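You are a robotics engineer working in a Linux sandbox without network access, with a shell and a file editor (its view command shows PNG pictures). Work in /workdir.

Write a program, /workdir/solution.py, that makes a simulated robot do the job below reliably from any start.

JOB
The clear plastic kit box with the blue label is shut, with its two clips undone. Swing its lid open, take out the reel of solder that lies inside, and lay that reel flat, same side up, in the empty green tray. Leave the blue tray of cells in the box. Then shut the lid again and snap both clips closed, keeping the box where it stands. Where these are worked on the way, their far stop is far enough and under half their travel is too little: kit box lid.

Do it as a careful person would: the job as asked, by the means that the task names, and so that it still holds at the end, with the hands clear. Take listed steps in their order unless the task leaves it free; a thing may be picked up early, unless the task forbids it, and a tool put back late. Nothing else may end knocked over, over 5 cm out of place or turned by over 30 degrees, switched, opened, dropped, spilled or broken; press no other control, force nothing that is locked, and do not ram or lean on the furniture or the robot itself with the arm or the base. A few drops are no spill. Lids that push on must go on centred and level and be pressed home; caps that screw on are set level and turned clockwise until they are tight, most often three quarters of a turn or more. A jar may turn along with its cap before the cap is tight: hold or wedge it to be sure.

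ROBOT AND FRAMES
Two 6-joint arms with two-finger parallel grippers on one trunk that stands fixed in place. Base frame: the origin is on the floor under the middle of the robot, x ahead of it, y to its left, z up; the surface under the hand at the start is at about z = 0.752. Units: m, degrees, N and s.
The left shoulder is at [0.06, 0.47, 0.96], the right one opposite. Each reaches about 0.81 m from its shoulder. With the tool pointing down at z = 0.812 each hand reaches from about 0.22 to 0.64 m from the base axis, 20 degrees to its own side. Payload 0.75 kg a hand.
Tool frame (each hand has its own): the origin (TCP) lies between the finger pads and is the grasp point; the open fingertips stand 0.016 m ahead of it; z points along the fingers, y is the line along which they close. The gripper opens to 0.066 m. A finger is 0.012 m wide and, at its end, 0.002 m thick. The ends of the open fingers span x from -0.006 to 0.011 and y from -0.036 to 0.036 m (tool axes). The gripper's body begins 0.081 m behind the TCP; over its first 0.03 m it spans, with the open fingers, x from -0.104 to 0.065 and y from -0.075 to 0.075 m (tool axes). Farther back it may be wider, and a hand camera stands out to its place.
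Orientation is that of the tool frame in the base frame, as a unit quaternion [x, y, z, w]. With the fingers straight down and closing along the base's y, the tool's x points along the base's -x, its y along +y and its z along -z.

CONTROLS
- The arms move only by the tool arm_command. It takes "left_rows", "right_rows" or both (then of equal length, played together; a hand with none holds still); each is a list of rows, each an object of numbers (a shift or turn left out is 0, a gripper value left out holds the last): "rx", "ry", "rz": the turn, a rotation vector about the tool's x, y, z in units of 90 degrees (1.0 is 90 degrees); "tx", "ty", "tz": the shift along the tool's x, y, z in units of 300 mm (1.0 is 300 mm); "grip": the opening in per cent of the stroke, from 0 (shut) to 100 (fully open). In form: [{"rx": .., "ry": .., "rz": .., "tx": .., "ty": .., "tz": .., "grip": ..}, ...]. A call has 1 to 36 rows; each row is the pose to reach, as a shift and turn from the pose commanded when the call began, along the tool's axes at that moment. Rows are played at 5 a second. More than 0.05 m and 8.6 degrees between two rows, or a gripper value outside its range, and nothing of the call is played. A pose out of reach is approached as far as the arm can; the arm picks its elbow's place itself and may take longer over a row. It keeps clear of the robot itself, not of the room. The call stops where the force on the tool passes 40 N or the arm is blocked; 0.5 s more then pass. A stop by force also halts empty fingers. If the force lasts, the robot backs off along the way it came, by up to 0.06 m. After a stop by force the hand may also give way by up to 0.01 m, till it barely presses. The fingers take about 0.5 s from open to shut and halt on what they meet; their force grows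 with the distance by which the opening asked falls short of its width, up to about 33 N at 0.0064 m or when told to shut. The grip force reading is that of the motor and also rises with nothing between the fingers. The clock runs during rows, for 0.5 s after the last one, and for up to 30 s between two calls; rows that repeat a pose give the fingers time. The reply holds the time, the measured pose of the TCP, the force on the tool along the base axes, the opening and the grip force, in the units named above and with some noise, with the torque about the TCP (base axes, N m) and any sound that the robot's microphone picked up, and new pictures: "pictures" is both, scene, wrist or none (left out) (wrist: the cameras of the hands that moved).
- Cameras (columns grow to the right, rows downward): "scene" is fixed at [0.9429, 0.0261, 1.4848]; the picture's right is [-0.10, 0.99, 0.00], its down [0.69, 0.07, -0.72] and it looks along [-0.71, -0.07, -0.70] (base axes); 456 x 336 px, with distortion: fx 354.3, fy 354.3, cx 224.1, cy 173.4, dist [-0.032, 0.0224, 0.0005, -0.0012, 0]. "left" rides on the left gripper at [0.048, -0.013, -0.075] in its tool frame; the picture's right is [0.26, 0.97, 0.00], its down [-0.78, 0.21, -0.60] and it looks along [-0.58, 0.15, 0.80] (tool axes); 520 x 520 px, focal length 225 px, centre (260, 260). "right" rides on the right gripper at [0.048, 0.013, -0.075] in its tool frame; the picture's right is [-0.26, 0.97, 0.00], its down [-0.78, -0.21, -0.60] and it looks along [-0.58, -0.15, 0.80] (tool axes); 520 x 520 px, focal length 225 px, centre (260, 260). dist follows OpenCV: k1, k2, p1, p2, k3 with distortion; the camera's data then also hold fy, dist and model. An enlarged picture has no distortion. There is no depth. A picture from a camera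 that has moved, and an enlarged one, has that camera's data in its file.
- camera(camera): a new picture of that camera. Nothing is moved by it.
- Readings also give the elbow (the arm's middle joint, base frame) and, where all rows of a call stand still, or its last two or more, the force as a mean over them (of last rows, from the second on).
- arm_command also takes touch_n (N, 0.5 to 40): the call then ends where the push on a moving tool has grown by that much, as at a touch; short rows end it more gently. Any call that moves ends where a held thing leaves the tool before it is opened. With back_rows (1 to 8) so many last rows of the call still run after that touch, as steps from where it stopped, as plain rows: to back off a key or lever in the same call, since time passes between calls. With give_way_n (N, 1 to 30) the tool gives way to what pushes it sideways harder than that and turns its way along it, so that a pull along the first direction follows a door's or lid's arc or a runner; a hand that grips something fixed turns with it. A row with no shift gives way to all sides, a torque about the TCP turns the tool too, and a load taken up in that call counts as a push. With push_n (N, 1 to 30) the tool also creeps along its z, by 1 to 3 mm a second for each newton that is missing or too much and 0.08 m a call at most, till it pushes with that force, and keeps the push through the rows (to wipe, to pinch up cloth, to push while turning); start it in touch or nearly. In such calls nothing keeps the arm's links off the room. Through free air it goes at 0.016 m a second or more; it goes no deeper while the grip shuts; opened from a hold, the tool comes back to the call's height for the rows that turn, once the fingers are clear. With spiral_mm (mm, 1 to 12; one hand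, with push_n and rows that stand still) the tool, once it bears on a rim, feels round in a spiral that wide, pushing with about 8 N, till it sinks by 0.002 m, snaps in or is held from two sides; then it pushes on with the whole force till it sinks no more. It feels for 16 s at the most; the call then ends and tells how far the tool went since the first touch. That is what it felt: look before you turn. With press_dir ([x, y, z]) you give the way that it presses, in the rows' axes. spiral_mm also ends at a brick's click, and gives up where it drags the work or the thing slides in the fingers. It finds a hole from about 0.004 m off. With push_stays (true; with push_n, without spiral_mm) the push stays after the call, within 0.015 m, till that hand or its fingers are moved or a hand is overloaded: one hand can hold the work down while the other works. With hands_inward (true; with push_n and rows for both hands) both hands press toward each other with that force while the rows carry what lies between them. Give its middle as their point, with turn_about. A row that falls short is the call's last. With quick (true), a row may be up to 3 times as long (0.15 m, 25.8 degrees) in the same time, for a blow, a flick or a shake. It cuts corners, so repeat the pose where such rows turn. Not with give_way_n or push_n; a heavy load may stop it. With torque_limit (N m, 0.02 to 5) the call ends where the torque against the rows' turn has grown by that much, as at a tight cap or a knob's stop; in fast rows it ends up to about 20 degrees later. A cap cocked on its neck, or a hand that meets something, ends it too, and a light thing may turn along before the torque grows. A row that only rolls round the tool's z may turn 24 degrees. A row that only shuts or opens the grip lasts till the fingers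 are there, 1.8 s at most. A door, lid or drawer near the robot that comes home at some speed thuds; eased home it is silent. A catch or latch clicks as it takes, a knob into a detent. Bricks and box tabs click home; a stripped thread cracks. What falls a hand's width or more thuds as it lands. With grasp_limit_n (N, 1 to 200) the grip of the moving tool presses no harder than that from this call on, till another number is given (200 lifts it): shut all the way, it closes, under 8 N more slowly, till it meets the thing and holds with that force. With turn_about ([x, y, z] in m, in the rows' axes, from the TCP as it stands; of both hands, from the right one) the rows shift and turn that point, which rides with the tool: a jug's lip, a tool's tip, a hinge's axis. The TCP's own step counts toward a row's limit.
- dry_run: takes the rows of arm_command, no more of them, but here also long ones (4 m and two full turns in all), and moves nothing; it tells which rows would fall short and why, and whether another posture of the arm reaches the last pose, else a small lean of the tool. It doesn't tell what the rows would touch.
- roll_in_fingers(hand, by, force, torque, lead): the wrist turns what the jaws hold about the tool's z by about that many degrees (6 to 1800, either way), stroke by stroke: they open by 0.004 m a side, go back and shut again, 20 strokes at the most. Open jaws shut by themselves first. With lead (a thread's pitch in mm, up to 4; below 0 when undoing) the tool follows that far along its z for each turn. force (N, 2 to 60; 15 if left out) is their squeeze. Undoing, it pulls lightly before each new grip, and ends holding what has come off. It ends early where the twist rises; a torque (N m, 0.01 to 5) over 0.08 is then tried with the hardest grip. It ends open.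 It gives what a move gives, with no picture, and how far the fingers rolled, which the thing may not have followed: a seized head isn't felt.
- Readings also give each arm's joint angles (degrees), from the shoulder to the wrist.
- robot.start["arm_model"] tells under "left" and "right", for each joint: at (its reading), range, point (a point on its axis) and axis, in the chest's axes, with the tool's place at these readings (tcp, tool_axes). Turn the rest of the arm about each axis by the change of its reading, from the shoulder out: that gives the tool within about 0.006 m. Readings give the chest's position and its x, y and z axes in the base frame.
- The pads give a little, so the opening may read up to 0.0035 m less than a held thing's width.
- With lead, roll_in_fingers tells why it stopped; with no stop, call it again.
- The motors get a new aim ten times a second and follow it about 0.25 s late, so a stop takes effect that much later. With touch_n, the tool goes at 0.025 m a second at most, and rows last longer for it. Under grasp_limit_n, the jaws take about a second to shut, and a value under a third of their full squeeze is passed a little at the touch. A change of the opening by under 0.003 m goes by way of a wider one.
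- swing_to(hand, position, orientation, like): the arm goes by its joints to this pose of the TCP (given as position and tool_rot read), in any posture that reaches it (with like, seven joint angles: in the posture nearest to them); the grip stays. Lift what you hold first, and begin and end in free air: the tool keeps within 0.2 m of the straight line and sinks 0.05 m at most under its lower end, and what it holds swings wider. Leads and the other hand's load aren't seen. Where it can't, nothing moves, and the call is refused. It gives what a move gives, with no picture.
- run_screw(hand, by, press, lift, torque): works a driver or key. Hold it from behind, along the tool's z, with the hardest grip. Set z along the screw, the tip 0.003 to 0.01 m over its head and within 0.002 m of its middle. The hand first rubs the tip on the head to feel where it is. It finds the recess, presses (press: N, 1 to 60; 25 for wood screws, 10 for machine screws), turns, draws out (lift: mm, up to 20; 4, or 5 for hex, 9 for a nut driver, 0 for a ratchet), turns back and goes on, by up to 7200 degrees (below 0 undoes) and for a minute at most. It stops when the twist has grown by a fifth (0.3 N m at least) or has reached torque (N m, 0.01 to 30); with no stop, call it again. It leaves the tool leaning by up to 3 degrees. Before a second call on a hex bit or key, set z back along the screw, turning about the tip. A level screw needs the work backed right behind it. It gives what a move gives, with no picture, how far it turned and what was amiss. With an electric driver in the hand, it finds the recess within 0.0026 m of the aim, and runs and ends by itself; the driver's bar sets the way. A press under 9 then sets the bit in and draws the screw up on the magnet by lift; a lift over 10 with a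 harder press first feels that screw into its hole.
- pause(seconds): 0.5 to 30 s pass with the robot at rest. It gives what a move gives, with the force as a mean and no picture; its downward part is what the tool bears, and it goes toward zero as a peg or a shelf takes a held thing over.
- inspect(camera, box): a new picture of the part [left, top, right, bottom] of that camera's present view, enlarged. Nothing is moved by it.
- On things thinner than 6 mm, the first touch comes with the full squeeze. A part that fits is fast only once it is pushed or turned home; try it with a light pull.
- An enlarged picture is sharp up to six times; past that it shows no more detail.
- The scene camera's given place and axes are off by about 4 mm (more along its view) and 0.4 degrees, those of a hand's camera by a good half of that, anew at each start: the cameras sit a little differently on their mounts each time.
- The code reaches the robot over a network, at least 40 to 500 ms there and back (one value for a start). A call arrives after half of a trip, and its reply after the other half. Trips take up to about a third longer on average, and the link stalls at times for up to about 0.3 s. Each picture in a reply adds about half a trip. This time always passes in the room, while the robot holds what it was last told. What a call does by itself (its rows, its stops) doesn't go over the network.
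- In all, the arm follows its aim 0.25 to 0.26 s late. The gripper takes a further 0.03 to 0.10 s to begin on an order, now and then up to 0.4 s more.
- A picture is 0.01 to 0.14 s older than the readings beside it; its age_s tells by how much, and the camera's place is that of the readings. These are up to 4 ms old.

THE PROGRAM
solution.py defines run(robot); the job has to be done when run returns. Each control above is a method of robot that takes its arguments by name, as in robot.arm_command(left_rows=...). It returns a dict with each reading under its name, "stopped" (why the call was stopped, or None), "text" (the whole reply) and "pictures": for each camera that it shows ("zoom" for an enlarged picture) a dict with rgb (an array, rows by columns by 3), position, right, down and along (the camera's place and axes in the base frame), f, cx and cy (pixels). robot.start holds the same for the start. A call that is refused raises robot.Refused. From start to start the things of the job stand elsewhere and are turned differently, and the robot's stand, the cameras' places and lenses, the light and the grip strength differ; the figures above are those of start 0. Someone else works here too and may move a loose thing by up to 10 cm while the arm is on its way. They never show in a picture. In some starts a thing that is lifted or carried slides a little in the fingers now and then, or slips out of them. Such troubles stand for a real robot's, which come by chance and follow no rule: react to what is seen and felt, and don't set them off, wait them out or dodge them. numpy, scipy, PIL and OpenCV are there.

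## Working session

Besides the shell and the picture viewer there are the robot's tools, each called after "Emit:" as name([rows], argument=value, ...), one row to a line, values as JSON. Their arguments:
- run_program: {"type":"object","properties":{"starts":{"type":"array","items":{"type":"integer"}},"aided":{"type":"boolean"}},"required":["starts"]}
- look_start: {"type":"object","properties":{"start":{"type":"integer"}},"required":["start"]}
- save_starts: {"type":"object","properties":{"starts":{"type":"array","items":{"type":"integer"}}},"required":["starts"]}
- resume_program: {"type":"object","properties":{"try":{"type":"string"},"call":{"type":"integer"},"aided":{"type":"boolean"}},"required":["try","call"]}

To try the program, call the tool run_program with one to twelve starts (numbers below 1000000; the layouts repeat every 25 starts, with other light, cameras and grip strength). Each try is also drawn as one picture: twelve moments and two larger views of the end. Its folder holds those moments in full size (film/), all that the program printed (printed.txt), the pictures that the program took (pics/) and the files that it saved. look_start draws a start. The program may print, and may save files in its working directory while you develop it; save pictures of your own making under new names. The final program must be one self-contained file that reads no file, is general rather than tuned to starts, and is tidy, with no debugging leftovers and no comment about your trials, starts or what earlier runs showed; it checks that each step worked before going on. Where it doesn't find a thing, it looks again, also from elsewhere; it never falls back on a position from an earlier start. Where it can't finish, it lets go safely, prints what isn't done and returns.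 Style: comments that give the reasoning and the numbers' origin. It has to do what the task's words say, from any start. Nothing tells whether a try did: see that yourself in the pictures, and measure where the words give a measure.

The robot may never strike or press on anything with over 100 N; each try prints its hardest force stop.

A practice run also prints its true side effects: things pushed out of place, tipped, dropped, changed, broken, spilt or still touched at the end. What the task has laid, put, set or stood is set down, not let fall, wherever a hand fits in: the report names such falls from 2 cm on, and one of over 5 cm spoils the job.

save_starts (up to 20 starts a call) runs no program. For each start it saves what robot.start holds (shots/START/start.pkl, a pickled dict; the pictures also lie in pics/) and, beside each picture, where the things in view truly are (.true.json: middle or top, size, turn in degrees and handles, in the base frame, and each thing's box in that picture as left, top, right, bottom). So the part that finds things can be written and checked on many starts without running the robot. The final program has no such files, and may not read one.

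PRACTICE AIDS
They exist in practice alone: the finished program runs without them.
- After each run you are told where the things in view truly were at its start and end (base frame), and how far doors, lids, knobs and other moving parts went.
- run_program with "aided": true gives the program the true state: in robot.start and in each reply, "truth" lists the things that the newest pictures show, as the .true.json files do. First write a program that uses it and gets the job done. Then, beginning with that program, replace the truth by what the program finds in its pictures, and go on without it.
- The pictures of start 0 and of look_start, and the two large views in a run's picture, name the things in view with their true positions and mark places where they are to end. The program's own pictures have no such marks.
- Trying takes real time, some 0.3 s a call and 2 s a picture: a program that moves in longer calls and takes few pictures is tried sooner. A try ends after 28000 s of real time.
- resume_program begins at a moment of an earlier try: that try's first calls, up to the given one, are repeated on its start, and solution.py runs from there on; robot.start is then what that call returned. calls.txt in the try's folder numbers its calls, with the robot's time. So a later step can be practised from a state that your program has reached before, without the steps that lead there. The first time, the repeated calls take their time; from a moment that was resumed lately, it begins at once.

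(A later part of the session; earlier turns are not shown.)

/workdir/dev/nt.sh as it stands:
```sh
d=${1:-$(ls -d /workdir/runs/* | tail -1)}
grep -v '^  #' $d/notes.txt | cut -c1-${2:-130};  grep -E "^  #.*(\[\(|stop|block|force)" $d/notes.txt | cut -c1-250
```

```bash
cd /workdir; for d in $(ls -d runs/013*); do echo $d; sh dev/nt.sh $d 170; done
```

```text
runs/013_start17
> 2 register scene -> Box [0.3308 0.1111] 0.0
> 9 register l[[ 8.9 13.2 -2.1] [-0.2 -2.9 -1.9]] -> Box [0.3308 0.1111] 0.0
> 12 register r[[ 0.6  8.1 -3.1] [0.1 2.2 0.5]] -> Box [0.3308 0.1111] 0.0
> 16 register r[[-1.1  8.4 -1.2] [0.1 2.6 0.6]] -> Box [0.3308 0.1111] 0.0
> 30 open_lid -> None
   T lid -0.0 clips [79.7, 79.7] box [0.323, 0.107, 0.769] 2.0 reel [[0.358, 0.099, 0.766], 1] tray [0.616, 0.161, 0.754]
> 33 register scene -> Tray [0.6258 0.1593] -26.3
> 36 fit_reel -> None
> 36 fit_reel -> None
> 36 fit_reel -> None
> 38 fit_reel -> Reel [0.3493 0.2507 0.7853] tilt 0.0
> 41 fit_reel -> Reel [0.3525 0.2658 0.7689] tilt 0.0
> 44 fit_reel -> None
> 44 fit_reel -> None
> 44 fit_reel -> None
> 44 pick l[[ 8.9 13.2 -2.1] [-0.2 -2.9 -1.9]] -> False
   T lid -0.0 clips [79.7, 79.7] box [0.323, 0.107, 0.769] 2.0 reel [[0.358, 0.099, 0.766], 1] tray [0.616, 0.161, 0.754]
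> 49 register scene -> Tray [0.6252 0.1591] -26.4
> 52 fit_reel -> Reel [0.3555 0.2691 0.7706] tilt 0.0
> 55 fit_reel -> Reel [0.3529 0.2662 0.7677] tilt 0.0
> 58 fit_reel -> Reel [0.3495 0.2633 0.7669] tilt 0.0
> 62 pick l[[ 8.9 13.2 -2.1] [-0.2 -2.9 -1.9]] -> True
   T lid -0.0 clips [79.7, 79.7] box [0.323, 0.107, 0.769] 2.0 reel [[0.358, 0.099, 0.766], 1] tray [0.616, 0.161, 0.754]
> 66 fit_reel -> Reel [0.6218 0.1562 0.8165] tilt 3.8
> 68 register l[[ 8.8 13.1  9.5] [-0.3 -2.7 -1.9]] -> Tray [0.6287 0.1671] -26.1
> 74 lay l[[ 8.8 13.1  9.5] [-0.3 -2.7 -1.9]] -> True
   T lid -0.0 clips [79.7, 79.7] box [0.323, 0.107, 0.769] 2.0 reel [[0.358, 0.099, 0.766], 1] tray None
> 78 register l[[ 8.9 12.9  6.7] [ 2.1 -0.1 -2.7]] -> Tray [0.6348 0.176 ] -25.4
> 80 fit_reel -> Reel [0.6296 0.1658 0.7787] tilt 0.0
> 80 lies_in_tray l[[ 8.9 12.9  6.7] [ 2.1 -0.1 -2.7]] -> True
   T lid -0.0 clips [79.7, 79.7] box [0.323, 0.107, 0.769] 2.0 reel [[0.358, 0.099, 0.766], 1] tray None
> 94 register r[[-4.3 12.6 -2.5] [ 0.2 -0.9  2.1]] -> Box [0.3308 0.1111] 0.0
> 94 shut_lid -> None
   T lid -0.0 clips [79.2, 79.6] box [0.322, 0.107, 0.769] 3.0 reel [[0.356, 0.067, 0.766], 1] tray [0.616, 0.161, 0.754]
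> 98 register l[[17.4 12.5  3.1] [ 0.4  0.  -0.1]] -> Box [0.3308 0.1111] 0.0
> 106 register r[[-1.5 13.9 -2.6] [ 0.8 -1.3  3.8]] -> Box [0.3308 0.1111] 0.0
> 113 snap -> True
   T lid -0.0 clips [0.0, 79.6] box [0.326, 0.101, 0.769] 4.0 reel [[0.36, 0.061, 0.766], 1] tray [0.616, 0.161, 0.754]
> 119 register r[[-3.7 15.3 -3.1] [ 0.6 -1.7  3.7]] -> Box [0.3308 0.1111] 0.0
> 129 snap -> False
   T lid -0.0 clips [-0.0, 72.4] box [0.329, 0.104, 0.769] 6.0 reel [[0.365, 0.065, 0.766], 1] tray [0.616, 0.161, 0.754]
> 135 register r[[-11.4  13.2  -3. ] [ 0.8 -2.5  5.5]] -> Box [0.3308 0.1111] 0.0
> 144 snap -> True
   T lid -0.0 clips [-0.0, -0.0] box [0.331, 0.102, 0.769] 6.0 reel [[0.367, 0.063, 0.766], 1] tray [0.616, 0.161, 0.754]
  #23 g/open_lid/park/move r t 31.6 n 9 [0.333, -0.1148, 0.9832] F [11.5, 11.1, -2.1] gap 0.0658 q [115  54  41   5]  [('heard', 'thud')]
  #69 move_reel/g/lay/settle/move l t 88.5 n 22 [0.6135, 0.1462, 0.8131] F [-27.4, 13.0, -1.3] gap 0.0465 q [ 39   8  65 -28] stopped in row 6 (left hand): the force on the tool passed its limit at 40 N (the readings are from after the stop); the com
  #70 move_reel/g/lay/settle/move l t 93.0 n 19 [0.6264, 0.1585, 0.8124] F [-27.8, 18.9, 0.3] gap 0.0465 q [ 33 -14  68  44]  [('stops so far', '1, the hardest at 40 N')]
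  #71 move_reel/g/lay/settle/move l t 94.0 n 2 [0.6219, 0.1574, 0.8012] F [-30.2, 21.8, 0.1] gap 0.0465 q [ 33 -14  69  45]  [('stops so far', '1, the hardest at 40 N')]
  #72 move_reel/g/lay/release/move l t 96.1 n 7 [0.6247, 0.1547, 0.7786] F [8.5, -5.7, 4.0] gap 0.0465 q [ 34 -14  65  46]  [('stops so far', '1, the hardest at 40 N')]
  #73 move_reel/g/lay/release/set_gap l t 97.1 n 1 [0.6254, 0.1544, 0.7785] F [9.4, -5.0, 4.0] gap 0.0608 q [ 34 -15  65  46]  [('stops so far', '1, the hardest at 40 N')]
  #74 move_reel/g/lay/release/move l t 98.8 n 5 [0.6207, 0.1564, 0.8111] F [-6.1, 3.7, -7.6] gap 0.0608 q [ 33 -14  69  44]  [('stops so far', '1, the hardest at 40 N')]
  #76 move_reel/g/lies_in_tray/move l t 100.6 n 5 [0.5726, 0.1447, 0.896] F [25.3, -18.0, -0.7] gap 0.0654 q [ 48 -15  71  48]  [('stops so far', '1, the hardest at 40 N')]
  #82 move_reel/move l t 104.9 n 3 [0.57, 0.1442, 0.9256] F [-5.3, 3.8, -8.2] gap 0.0654 q [ 45 -14  75  47]  [('stops so far', '1, the hardest at 40 N')]
  #83 move_reel/park/move l t 107.9 n 12 [0.3261, 0.3143, 0.9769] F [12.0, -3.0, -1.4] gap 0.0654 q [130  48  66 -22]  [('stops so far', '1, the hardest at 40 N')]
  #84 g/shut_lid/move l t 110.5 n 9 [0.3229, 0.368, 0.7984] F [-9.5, -0.8, 7.2] gap 0.0654 q [133  66  70 -78]  [('stops so far', '1, the hardest at 40 N')]
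  #85 g/shut_lid/move l t 112.3 n 6 [0.3269, 0.3329, 0.8012] F [9.2, 3.4, -11.3] gap 0.0654 q [134  72  69 -78]  [('stops so far', '1, the hardest at 40 N')]
  #86 g/shut_lid/move r t 114.7 n 9 [0.2913, 0.1157, 0.9701] F [-6.7, -13.4, 3.8] gap 0.0658 q [ 96 136  41 -58]  [('stops so far', '1, the hardest at 40 N')]
  #87 g/shut_lid/sweep/move l t 120.4 n 25 [0.3266, 0.1476, 0.9612] F [-9.9, 7.3, 4.4] gap 0.0654 q [131 105  74 -59]  [('stops so far', '1, the hardest at 40 N')]
  #88 g/shut_lid/move l t 122.0 n 5 [0.3243, 0.2505, 0.9847] F [12.4, -2.7, -7.4] gap 0.0654 q [136  88  85 -57]  [('stops so far', '1, the hardest at 40 N')]
  #89 g/shut_lid/sweep/move r t 125.7 n 15 [0.2863, 0.0148, 0.8416] F [-7.5, -10.6, 5.8] gap 0.0658 q [116 136  49 -71]  [('stops so far', '1, the hardest at 40 N')]
  #90 g/shut_lid/move r t 129.8 n 17 [0.2887, 0.0262, 0.8288] F [-10.9, -17.7, 19.3] gap 0.0641 q [112 133  44 -68]  [('stops so far', '1, the hardest at 40 N')]
  #91 g/shut_lid/move r t 131.4 n 5 [0.2905, -0.0077, 0.8157] F [1.0, 4.4, 5.3] gap 0.0658 q [118 133  46 -73]  [('stops so far', '1, the hardest at 40 N')]
  #92 g/shut_lid/sight/move r t 132.8 n 4 [0.2897, -0.0287, 0.856] F [8.3, 10.5, -9.5] gap 0.0661 q [122 124  40 -61]  [('stops so far', '1, the hardest at 40 N')]
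  #96 snap_clips/sight/move l t 136.7 n 8 [0.326, 0.1909, 0.8643] F [-11.6, 7.7, 2.7] gap 0.0 q [129  71  44 -33]  [('stops so far', '1, the hardest at 40 N')]
  #99 snap_clips/look_at_clips/move r t 140.8 n 10 [0.3089, 0.0382, 0.9154] F [-10.7, -21.2, -2.4] gap 0.0661 q [58  6 74 59]  [('stops so far', '1, the hardest at 40 N')]
  #102 snap_clips/g/snap/move l t 143.8 n 5 [0.2525, 0.1102, 0.8203] F [3.6, -1.7, 4.2] gap 0.0 q [133 104  28 -48]  [('stops so far', '1, the hardest at 40 N')]
  #103 snap_clips/g/snap/move l t 145.8 n 7 [0.2607, 0.0974, 0.8056] F [-9.1, 10.0, 26.8] gap 0.0 q [132 116  32 -61]  [('stops so far', '1, the hardest at 40 N')]
  #104 snap_clips/g/snap/sight/move r t 147.2 n 4 [0.3259, -0.0019, 0.8526] F [11.0, 16.2, -5.1] gap 0.0 q [87 21 44 40]  [('stops so far', '1, the hardest at 40 N')]
  #107 snap_clips/g/snap/settle/move r t 150.3 n 5 [0.2909, 0.0021, 0.8199] F [3.1, 3.7, 5.1] gap 0.0 q [94 24 35 37]  [('stops so far', '1, the hardest at 40 N')]
  #108 snap_clips/g/snap/settle/move r t 151.3 n 2 [0.2879, -0.001, 0.8151] F [9.7, 15.5, -5.1] gap 0.0 q [95 26 34 35]  [('stops so far', '1, the hardest at 40 N')]
  #109 snap_clips/g/snap/settle/move r t 152.3 n 2 [0.2901, -0.0029, 0.8156] F [-2.6, -1.8, -8.0] gap 0.0 q [95 25 34 36]  [('stops so far', '1, the hardest at 40 N')]
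  #110 snap_clips/g/snap/move r t 154.8 n 9 [0.2886, 0.0013, 0.7929] F [-5.6, -7.4, 9.4] gap 0.0 q [95 28 31 33]  [('stops so far', '1, the hardest at 40 N')]
  #111 snap_clips/g/snap/move r t 156.2 n 4 [0.2896, 0.0025, 0.7926] F [-11.4, -21.3, 12.1] gap 0.0 q [94 27 31 34]  [('heard', 'click'), ('stops so far', '1, the hardest at 40 N')]
  #112 snap_clips/g/snap/move r t 158.3 n 7 [0.2905, -0.0165, 0.8304] F [-0.9, -0.5, -9.2] gap 0.0 q [98 25 35 35]  [('stops so far', '1, the hardest at 40 N')]
  #113 snap_clips/g/snap/move l t 159.6 n 3 [0.2554, 0.1072, 0.8257] F [7.8, -9.4, -9.4] gap 0.0 q [133 105  29 -49]  [('stops so far', '1, the hardest at 40 N')]
  #115 snap_clips/g/snap/move l t 161.6 n 6 [0.3792, 0.1112, 0.8194] F [-11.9, 5.5, 3.1] gap 0.0 q [112  76  37 -29]  [('stops so far', '1, the hardest at 40 N')]
  #116 snap_clips/g/snap/move l t 163.6 n 7 [0.3888, 0.1018, 0.8048] F [-9.4, 9.3, 20.4] gap 0.0 q [110  82  36 -35]  [('stops so far', '1, the hardest at 40 N')]
  #117 snap_clips/g/snap/sight/move r t 164.9 n 3 [0.3231, -0.0046, 0.8545] F [-10.4, -14.4, 0.8] gap 0.0 q [89 22 42 37]  [('stops so far', '1, the hardest at 40 N')]
  #120 snap_clips/g/snap/settle/move r t 168.2 n 6 [0.3837, -0.0008, 0.8172] F [-12.9, -14.0, 2.4] gap 0.0 q [77 25 46 30]  [('stops so far', '1, the hardest at 40 N')]
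  #121 snap_clips/g/snap/settle/move r t 169.2 n 2 [0.3866, -0.0016, 0.8172] F [-9.0, -9.8, 3.0] gap 0.0 q [76 24 46 30]  [('stops so far', '1, the hardest at 40 N')]
  #122 snap_clips/g/snap/settle/move r t 170.2 n 2 [0.3842, -0.0058, 0.8118] F [14.7, 15.3, -5.0] gap 0.0 q [77 24 46 30]  [('stops so far', '1, the hardest at 40 N')]
  #123 snap_clips/g/snap/move r t 172.5 n 8 [0.3834, -0.0031, 0.7843] F [-7.5, -9.7, 5.7] gap 0.0 q [77 26 43 28]  [('stops so far', '1, the hardest at 40 N')]
  #124 snap_clips/g/snap/move r t 173.7 n 3 [0.3842, -0.0022, 0.7828] F [-17.9, -22.8, 3.8] gap 0.0 q [76 25 43 29]  [('stops so far', '1, the hardest at 40 N')]
  #125 snap_clips/g/snap/move r t 174.9 n 3 [0.3851, -0.0011, 0.7796] F [-18.6, -24.4, 3.1] gap 0.0 q [76 25 44 29]  [('stops so far', '1, the hardest at 40 N')]
  #126 snap_clips/g/snap/move r t 176.4 n 4 [0.3857, 0.0, 0.7785] F [-18.9, -27.8, 1.5] gap 0.0 q [75 24 44 30]  [('stops so far', '1, the hardest at 40 N')]
  #127 snap_clips/g/snap/move r t 177.8 n 4 [0.3897, 0.0032, 0.7831] F [-16.5, -27.5, 3.4] gap 0.0 q [74 24 45 30]  [('stops so far', '1, the hardest at 40 N')]
  #128 snap_clips/g/snap/move r t 179.9 n 7 [0.3887, -0.0157, 0.8306] F [7.6, 7.8, -7.9] gap 0.0 q [79 24 46 29]  [('stops so far', '1, the hardest at 40 N')]
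  #129 snap_clips/g/snap/move l t 181.1 n 3 [0.3831, 0.1071, 0.8235] F [10.9, -9.4, -8.8] gap 0.0 q [110  74  37 -27]  [('stops so far', '1, the hardest at 40 N')]
  #131 snap_clips/g/snap/move l t 182.3 n 2 [0.3808, 0.1099, 0.8204] F [4.0, -2.6, 4.8] gap 0.0 q [112  76  37 -29]  [('stops so far', '1, the hardest at 40 N')]
  #132 snap_clips/g/snap/move l t 184.4 n 7 [0.389, 0.1028, 0.8048] F [-10.1, 8.9, 20.6] gap 0.0 q [110  82  36 -36]  [('stops so far', '1, the hardest at 40 N')]
  #133 snap_clips/g/snap/sight/move r t 185.8 n 4 [0.3261, -0.0083, 0.852] F [11.4, 16.4, -4.6] gap 0.0 q [89 22 43 36]  [('stops so far', '1, the hardest at 40 N')]
  #136 snap_clips/g/snap/settle/move r t 189.3 n 7 [0.3921, 0.0011, 0.8209] F [-13.9, -15.4, 1.9] gap 0.0 q [73 25 49 28]  [('stops so far', '1, the hardest at 40 N')]
  #137 snap_clips/g/snap/settle/move r t 190.3 n 2 [0.3932, 0.0004, 0.8162] F [3.0, 4.1, 5.5] gap 0.0 q [74 25 48 28]  [('stops so far', '1, the hardest at 40 N')]
  #138 snap_clips/g/snap/settle/move r t 191.4 n 2 [0.3914, -0.0032, 0.81] F [16.7, 16.5, -6.1] gap 0.0 q [75 25 47 28]  [('stops so far', '1, the hardest at 40 N')]
  #139 snap_clips/g/snap/move r t 193.6 n 8 [0.3934, 0.0036, 0.7904] F [-13.7, -15.2, 5.0] gap 0.0 q [73 26 46 26]  [('stops so far', '1, the hardest at 40 N')]
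  #140 snap_clips/g/snap/move r t 194.8 n 3 [0.3945, 0.0044, 0.7889] F [1.1, -0.4, 4.6] gap 0.0 q [73 26 45 26]  [('stops so far', '1, the hardest at 40 N')]
  #141 snap_clips/g/snap/move r t 196.1 n 3 [0.3955, 0.0062, 0.7876] F [-14.2, -18.0, 3.3] gap 0.0 q [72 25 46 28]  [('stops so far', '1, the hardest at 40 N')]
  #142 snap_clips/g/snap/move r t 197.3 n 3 [0.3949, 0.0108, 0.788] F [-11.4, -16.4, 4.0] gap 0.0 q [71 25 46 28]  [('heard', 'click'), ('stops so far', '1, the hardest at 40 N')]
  #143 snap_clips/g/snap/move r t 199.5 n 8 [0.3967, -0.0143, 0.8303] F [-1.6, -2.2, -9.5] gap 0.0 q [76 25 49 27]  [('stops so far', '1, the hardest at 40 N')]
  #144 snap_clips/g/snap/move l t 200.8 n 3 [0.3805, 0.1087, 0.8248] F [11.0, -8.6, -7.3] gap 0.0 q [111  74  37 -27]  [('stops so far', '1, the hardest at 40 N')]
  #146 snap_clips/park/move l t 203.6 n 10 [0.3163, 0.3138, 0.9763] F [12.8, -2.1, -1.6] gap 0.0661 q [132  50  67 -21]  [('stops so far', '1, the hardest at 40 N')]
  #147 snap_clips/look_at_clips/move r t 205.5 n 6 [0.3125, 0.0352, 0.9182] F [-12.2, -22.8, -2.5] gap 0.0659 q [57  7 75 53]  [('stops so far', '1, the hardest at 40 N')]
  #150 park/move l t 208.0 n 2 [0.3174, 0.3169, 0.9712] F [-11.0, -0.2, -1.5] gap 0.0661 q [132  49  68 -20]  [('stops so far', '1, the hardest at 40 N')]
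  #151 park/move r t 210.0 n 7 [0.3447, -0.1185, 0.9792] F [13.2, 8.4, -1.2] gap 0.0659 q [110  54  50  -3]  [('stops so far', '1, the hardest at 40 N')]
runs/013_start3
> 2 register scene -> Box [ 0.3722 -0.0331] -0.1
> 9 register l[[-3.6  3.8 -7.6] [-1.5  0.5  0.3]] -> Box [ 0.3722 -0.0331] -0.1
> 12 register r[[-8.3 15.3 -4.8] [0.7 3.1 0.1]] -> Box [ 0.3722 -0.0331] -0.1
> 16 register r[[-23.5 -34.3  19.2] [-0.1  3.4  0.1]] -> Box [ 0.3722 -0.0331] -0.1
> 22 register scene -> Box [ 0.3724 -0.0332] -0.1
> 29 register l[[-3.9  3.6 -7.8] [-1.6  0.5  0.2]] -> Box [ 0.3724 -0.0332] -0.1
> 32 register r[[-9.2 15.4 -4.8] [ 0.7  3.  -0.2]] -> Box [ 0.3724 -0.0332] -0.1
> 36 register r[[-9.8 15.6 -2.1] [ 0.3  3.2 -0. ]] -> Box [ 0.3724 -0.0332] -0.1
> 48 open_lid -> None
   T lid -0.0 clips [79.6, 79.6] box [0.371, -0.045, 0.769] 3.0 reel [[0.407, -0.052, 0.766], 1] tray [0.609, -0.042, 0.754]
> 51 register scene -> Tray [ 0.601  -0.0414] 26.0
> 54 fit_reel -> Reel [ 0.4402 -0.0508  0.8164] tilt 0.0
> 54 fit_reel -> None
> 54 fit_reel -> None
> 56 fit_reel -> Reel [0.3768 0.0933 0.7876] tilt 0.0
> 59 fit_reel -> None
> 59 pick r[[-9.8 15.6 -2.1] [ 0.3  3.2 -0. ]] -> False
   T lid -0.0 clips [79.6, 79.6] box [0.371, -0.045, 0.769] 3.0 reel [[0.407, -0.052, 0.766], 1] tray None
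> 64 register scene -> Tray [ 0.6    -0.0419] 25.9
> 67 fit_reel -> Reel [0.3565 0.1086 0.7581] tilt 0.0
> 67 fit_reel -> None
> 67 fit_reel -> None
> 69 fit_reel -> Reel [0.3764 0.0926 0.7865] tilt 0.0
> 72 fit_reel -> None
> 72 pick r[[-9.8 15.6 -2.1] [ 0.3  3.2 -0. ]] -> False
   T lid -0.0 clips [79.6, 79.6] box [0.371, -0.045, 0.769] 3.0 reel [[0.407, -0.052, 0.766], 1] tray None
> 77 register scene -> Tray [ 0.6001 -0.0422] 26.0
> 80 fit_reel -> Reel [0.3573 0.1096 0.7568] tilt 0.0
> 80 fit_reel -> None
> 80 fit_reel -> None
> 82 fit_reel -> Reel [0.3771 0.0934 0.7879] tilt 0.0
> 85 fit_reel -> Reel [0.3641 0.1122 0.7669] tilt 0.0
> 88 fit_reel -> Reel [0.3706 0.112  0.7699] tilt 0.0
> 93 pick r[[-9.8 15.6 -2.1] [ 0.3  3.2 -0. ]] -> True
   T lid -0.0 clips [79.6, 79.5] box [0.371, -0.046, 0.769] 3.0 reel [[0.406, -0.053, 0.766], 1] tray None
> 97 fit_reel -> Reel [ 0.5987 -0.0409  0.8383] tilt 2.5
> 99 register r[[-9.8 15.6 -2.1] [ 0.3  3.2 -0. ]] -> None
> 101 register scene -> Tray [ 0.5996 -0.0447] 25.9
> 104 fit_reel -> Reel [ 0.5989 -0.0443  0.8223] tilt 1.7
> 106 register r[[ -7.9  15.7 -10.4] [-2.2 -0.7  1.9]] -> Tray [ 0.5669 -0.0418] 24.2
> 109 fit_reel -> Reel [ 0.5657 -0.0432  0.8189] tilt 1.7
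> 111 register r[[-10.   15.3  -5.9] [ 1.4  0.1 -0.8]] -> Tray [ 0.6027 -0.0303] 23.9
> 114 fit_reel -> Reel [ 0.6055 -0.0284  0.8371] tilt 1.6
> 116 register r[[-10.   15.3  -5.9] [ 1.4  0.1 -0.8]] -> None
> 118 register scene -> Tray [ 0.6014 -0.044 ] 25.8
> 121 fit_reel -> Reel [ 0.598  -0.0448  0.8126] tilt 1.7
> 123 register r[[-10.   15.3  -5.9] [ 1.4  0.1 -0.8]] -> None
> 125 register scene -> Tray [ 0.5992 -0.0448] 26.0
> 129 lay r[[-10.   15.3  -5.9] [ 1.4  0.1 -0.8]] -> False
   T lid -0.0 clips [79.6, 79.5] box [0.381, -0.068, 0.769] -8.0 reel [[0.415, -0.081, 0.766], 1] tray None
> 134 register scene -> Tray [0.535  0.0138] 5.1
> 137 fit_reel -> Reel [0.3755 0.1158 0.7635] tilt 0.0
> 140 fit_reel -> Reel [0.3795 0.1123 0.7635] tilt 0.0
> 143 fit_reel -> Reel [0.3801 0.1094 0.7648] tilt 0.0
> 146 pick l[[-3.9  3.6 -7.8] [-1.6  0.5  0.2]] -> True
   T lid -0.0 clips [79.6, 79.5] box [0.381, -0.068, 0.769] -8.0 reel [[0.415, -0.081, 0.766], 1] tray None
> 150 fit_reel -> Reel [0.5343 0.0128 0.8268] tilt 2.0
> 152 register l[[-4.2  3.5  0.8] [-0.5 -1.5 -0.2]] -> Tray [0.5406 0.0221] 6.2
> 156 lay l[[-4.2  3.5  0.8] [-0.5 -1.5 -0.2]] -> True
   T lid -0.0 clips [79.6, 79.5] box [0.381, -0.068, 0.769] -8.0 reel [[0.415, -0.081, 0.766], 1] tray None
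> 160 register l[[-4.9  4.1  2.6] [ 2.3 -2.3 -1.4]] -> Tray [0.5402 0.0124] 6.7
> 162 fit_reel -> Reel [0.5385 0.0159 0.7833] tilt 0.0
> 162 lies_in_tray l[[-4.9  4.1  2.6] [ 2.3 -2.3 -1.4]] -> True
   T lid -0.0 clips [79.6, 79.5] box [0.381, -0.068, 0.769] -8.0 reel [[0.415, -0.081, 0.766], 1] tray None
> 176 register r[[-9.8 15.6 -2.1] [ 0.3  3.2 -0. ]] -> None
> 179 register r[[-9.8 15.6 -2.1] [ 0.3  3.2 -0. ]] -> None
  #41 g/open_lid/park/move r t 58.0 n 9 [0.3846, -0.2661, 0.9791] F [0.1, 1.5, -9.6] gap 0.066 q [119  53  60 -14]  [('heard', 'thud')]
runs/013_start8
> 2 register scene -> None
> 3 register scene -> Box [ 0.3248 -0.1137] 0.5
> 10 register l[[  9.5 -25.2   5.4] [ 2.7 -0.4 -0.8]] -> Box [ 0.3248 -0.1137] 0.5
> 13 register r[[  6.4 -15.9   3. ] [-1.7  2.1 -2.2]] -> Box [ 0.3248 -0.1137] 0.5
> 17 register r[[  6.4 -15.9   3. ] [-1.7  2.1 -2.2]] -> None
> 20 register r[[  7.2 -15.5   4.8] [-2.   1.7 -2.2]] -> Box [ 0.3248 -0.1137] 0.5
> 34 open_lid -> None
   T lid -0.0 clips [79.7, 79.6] box [0.323, -0.093, 0.769] 1.0 reel [[0.358, -0.101, 0.766], 1] tray [0.555, -0.023, 0.754]
> 37 register scene -> Tray [ 0.5695 -0.0381] 42.7
> 40 fit_reel -> None
> 40 fit_reel -> None
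> 40 fit_reel -> Reel [ 0.3765 -0.2057  0.7782] tilt 0.0
> 43 fit_reel -> None
> 43 fit_reel -> None
> 43 fit_reel -> None
> 43 pick r[[  7.2 -15.5   4.8] [-2.   1.7 -2.2]] -> False
   T lid -0.0 clips [79.7, 79.6] box [0.323, -0.093, 0.769] 1.0 reel [[0.358, -0.101, 0.766], 1] tray [0.555, -0.023, 0.754]
> 48 register scene -> Tray [ 0.5684 -0.0392] 42.6
> 51 fit_reel -> None
> 51 fit_reel -> Reel [ 0.4452 -0.3537  0.7901] tilt 0.0
> 54 fit_reel -> None
> 54 fit_reel -> None
> 54 fit_reel -> None
> 54 pick r[[  7.2 -15.5   4.8] [-2.   1.7 -2.2]] -> False
   T lid -0.0 clips [79.7, 79.6] box [0.323, -0.093, 0.769] 1.0 reel [[0.358, -0.101, 0.766], 1] tray [0.555, -0.023, 0.754]
> 59 register scene -> Tray [ 0.5676 -0.0399] 42.6
> 62 fit_reel -> Reel [ 0.4648 -0.352   0.7657] tilt 0.0
> 65 fit_reel -> None
> 65 fit_reel -> None
> 65 fit_reel -> None
> 65 pick r[[  7.2 -15.5   4.8] [-2.   1.7 -2.2]] -> False
   T lid -0.0 clips [79.7, 79.6] box [0.323, -0.093, 0.769] 1.0 reel [[0.358, -0.101, 0.766], 1] tray [0.555, -0.023, 0.754]
> 70 register scene -> Tray [ 0.5694 -0.0387] 42.7
> 73 fit_reel -> None
> 73 fit_reel -> Reel [ 0.4649 -0.3532  0.766 ] tilt 0.0
> 76 fit_reel -> None
> 76 fit_reel -> None
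> 76 fit_reel -> None
> 76 pick r[[  7.2 -15.5   4.8] [-2.   1.7 -2.2]] -> False
   T lid -0.0 clips [79.7, 79.6] box [0.323, -0.093, 0.769] 1.0 reel [[0.358, -0.101, 0.766], 1] tray [0.555, -0.023, 0.754]
> 81 register scene -> Tray [ 0.5674 -0.0415] 42.5
> 84 fit_reel -> Reel [ 0.4664 -0.3524  0.7654] tilt 0.0
> 87 fit_reel -> None
> 87 fit_reel -> None
> 87 fit_reel -> None
> 87 pick r[[  7.2 -15.5   4.8] [-2.   1.7 -2.2]] -> False
   T lid -0.0 clips [79.7, 79.6] box [0.323, -0.093, 0.769] 1.0 reel [[0.358, -0.101, 0.766], 1] tray [0.555, -0.023, 0.754]
> 92 register scene -> Tray [ 0.5688 -0.0387] 42.6
> 95 fit_reel -> Reel [ 0.4652 -0.3531  0.7664] tilt 0.0
> 98 fit_reel -> None
> 98 fit_reel -> None
> 98 fit_reel -> None
> 98 pick r[[  7.2 -15.5   4.8] [-2.   1.7 -2.2]] -> False
   T lid -0.0 clips [79.7, 79.6] box [0.323, -0.093, 0.769] 1.0 reel [[0.358, -0.101, 0.766], 1] tray [0.555, -0.023, 0.754]
  #27 g/open_lid/park/move r t 34.7 n 9 [0.323, -0.3129, 0.9738] F [0.3, 2.2, -8.8] gap 0.066 q [131  49  65 -17]  [('heard', 'thud')]
```

```bash
cd /workdir; ls; ls src dev; wc -l src/*.py; cat mk.sh; cat dev/nt.sh; cat dev/rec.py
```

```text
dev
mk.sh
pics
runs
shots
solution.py
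src
start0
dev:
V.pkl
base.py
c1.py
c2.py
c3.py
c4.py
c5.py
c6.py
c7.py
c8.py
c9.py
d1.py
d2.py
d3.py
e1.py
e10.py
e2.py
e3.py
e4.py
e5.py
e6.py
e7.py
e8.py
e9.py
fing.pkl
hdr.py
kin0.py
lay.pkl
lg.py
m0.png
m1.png
m2.png
mont.py
nt.sh
pn.py
rec.py
summ.py
t1.py
t2.py
t3.py
t4.py
vis0.py
w.png

src:
10_geom.py
20_cam.py
30_hand.py
40_box.py
50_job.py
   55 src/10_geom.py
  140 src/20_cam.py
  164 src/30_hand.py
  231 src/40_box.py
  319 src/50_job.py
  909 total
cd /workdir; cat src/*.py dev/rec.py > solution.py; python -m pyflakes solution.py 2>/dev/null; python -c "import ast;ast.parse(open('solution.py').read())"
d=${1:-$(ls -d /workdir/runs/* | tail -1)}
grep -v '^  #' $d/notes.txt | cut -c1-${2:-130};  grep -E "^  #.*(\[\(|stop|block|force)" $d/notes.txt | cut -c1-250

# ======== development wrapper
import pickle, traceback
def note(*a):
    print(*[np.round(x,4) if isinstance(x,(np.ndarray,float)) else x for x in a],file=open('notes.txt','a'))
class Rec:
    def __init__(s,robot):
        s._r=robot; s.start=robot.start; s.Refused=robot.Refused; s.log=[('start',robot.start)]; s.truth={}; s.tag=''; s.n=0; s._t(robot.start)
    def _t(s,rep):
        for t in (rep.get('truth') or []): s.truth[t['name']]=t
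    def __getattr__(s,name):
        f=getattr(s._r,name)
        def g(**kw):
            rep=f(**kw); s._t(rep); s.n+=1
            import sys
            fr=sys._getframe(1); names=[]
            while fr and fr.f_code.co_name not in('run','_run'): names.append(fr.f_code.co_name); fr=fr.f_back
            tag=s.tag or '/'.join(names[::-1])
            rep=dict(rep); rep['_call']=(s.n,name,kw); s.log.append((tag,rep))
            if name=='arm_command':
                for h in('left','right'):
                    if h+'_rows' in kw: note('  #%d'%s.n,tag,h[0],'t',rep['t'],'n',len(kw[h+'_rows']),rep[h+'_position'],'F',rep[h+'_force'],'gap',rep[h+'_finger_gap'],'q',np.round(rep[h+'_joint angles']).astype(int)[[3,4,5,6]],rep['stopped'] or '',[(k,v) for k,v in rep.items() if not k.startswith(('left_','right_','chest','_')) and 'allow' not in k and k not in('stopped','text','t','truth','pictures')] or '')
            return rep
        return g
    def state(s,msg=''):
        s.camera(camera='scene'); T=s.truth
        note(msg,'lid',T['kit box lid']['now'],'clips',[T[k]['now'] for k in sorted(T) if 'clip' in k],'box',T['clear kit box']['centre'],T['clear kit box']['yaw'],'reel',[T.get('reel of solder',{}).get(k) for k in('centre','tilt')],'tray',T.get('parts tray',{}).get('top'))
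def fmt(x):
    if isinstance(x,Thing): return '%s %s %.1f'%(type(x).__name__,x.place[:2].round(4),x.yaw)
    if isinstance(x,Reel): return 'Reel %s tilt %.1f'%(x.top.round(4),x.tilt)
    if isinstance(x,Hand): return '%s[%s %s]'%(x.name[0],(x.shift*1000).round(1),np.degrees(spin_between(np.eye(3),x.twist)).round(1))
    if isinstance(x,Eye): return 'scene'
    return str(x) if isinstance(x,(bool,np.bool_,type(None))) else ''
def spy(f,state=False):
    def g(*a,**k):
        out=f(*a,**k)
        note('>',_R[0].n,f.__name__,*[fmt(x) for x in a if isinstance(x,Eye)],'->',fmt(out))
        if state and _R[0].truth: _R[0].state('   T')
        return out
    return g
_R=[]
for _n in('register','fit_reel'): globals()[_n]=spy(globals()[_n])
for _n in('open_lid','shut_lid','pick','lay','snap','lies_in_tray'): setattr(Job,_n,spy(getattr(Job,_n),True))
_run=run
def run(robot):
    r=Rec(robot); _R[:]=[r]
    try: _run(r)
    except Exception:
        note(traceback.format_exc()); raise
    finally:
        def pack(rep):
            rep=dict(rep); rep['pictures']={c:dict(p,rgb=cv2.imencode('.jpg',np.ascontiguousarray(np.asarray(p['rgb'],np.uint8)[...,::-1]),[1,98,cv2.IMWRITE_JPEG_SAMPLING_FACTOR,cv2.IMWRITE_JPEG_SAMPLING_FACTOR_444])[1].tobytes()) for c,p in (rep.get('pictures') or {}).items()}
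            return rep
        pickle.dump([(t,pack(x)) for t,x in r.log],open('log.pkl','wb'))
```

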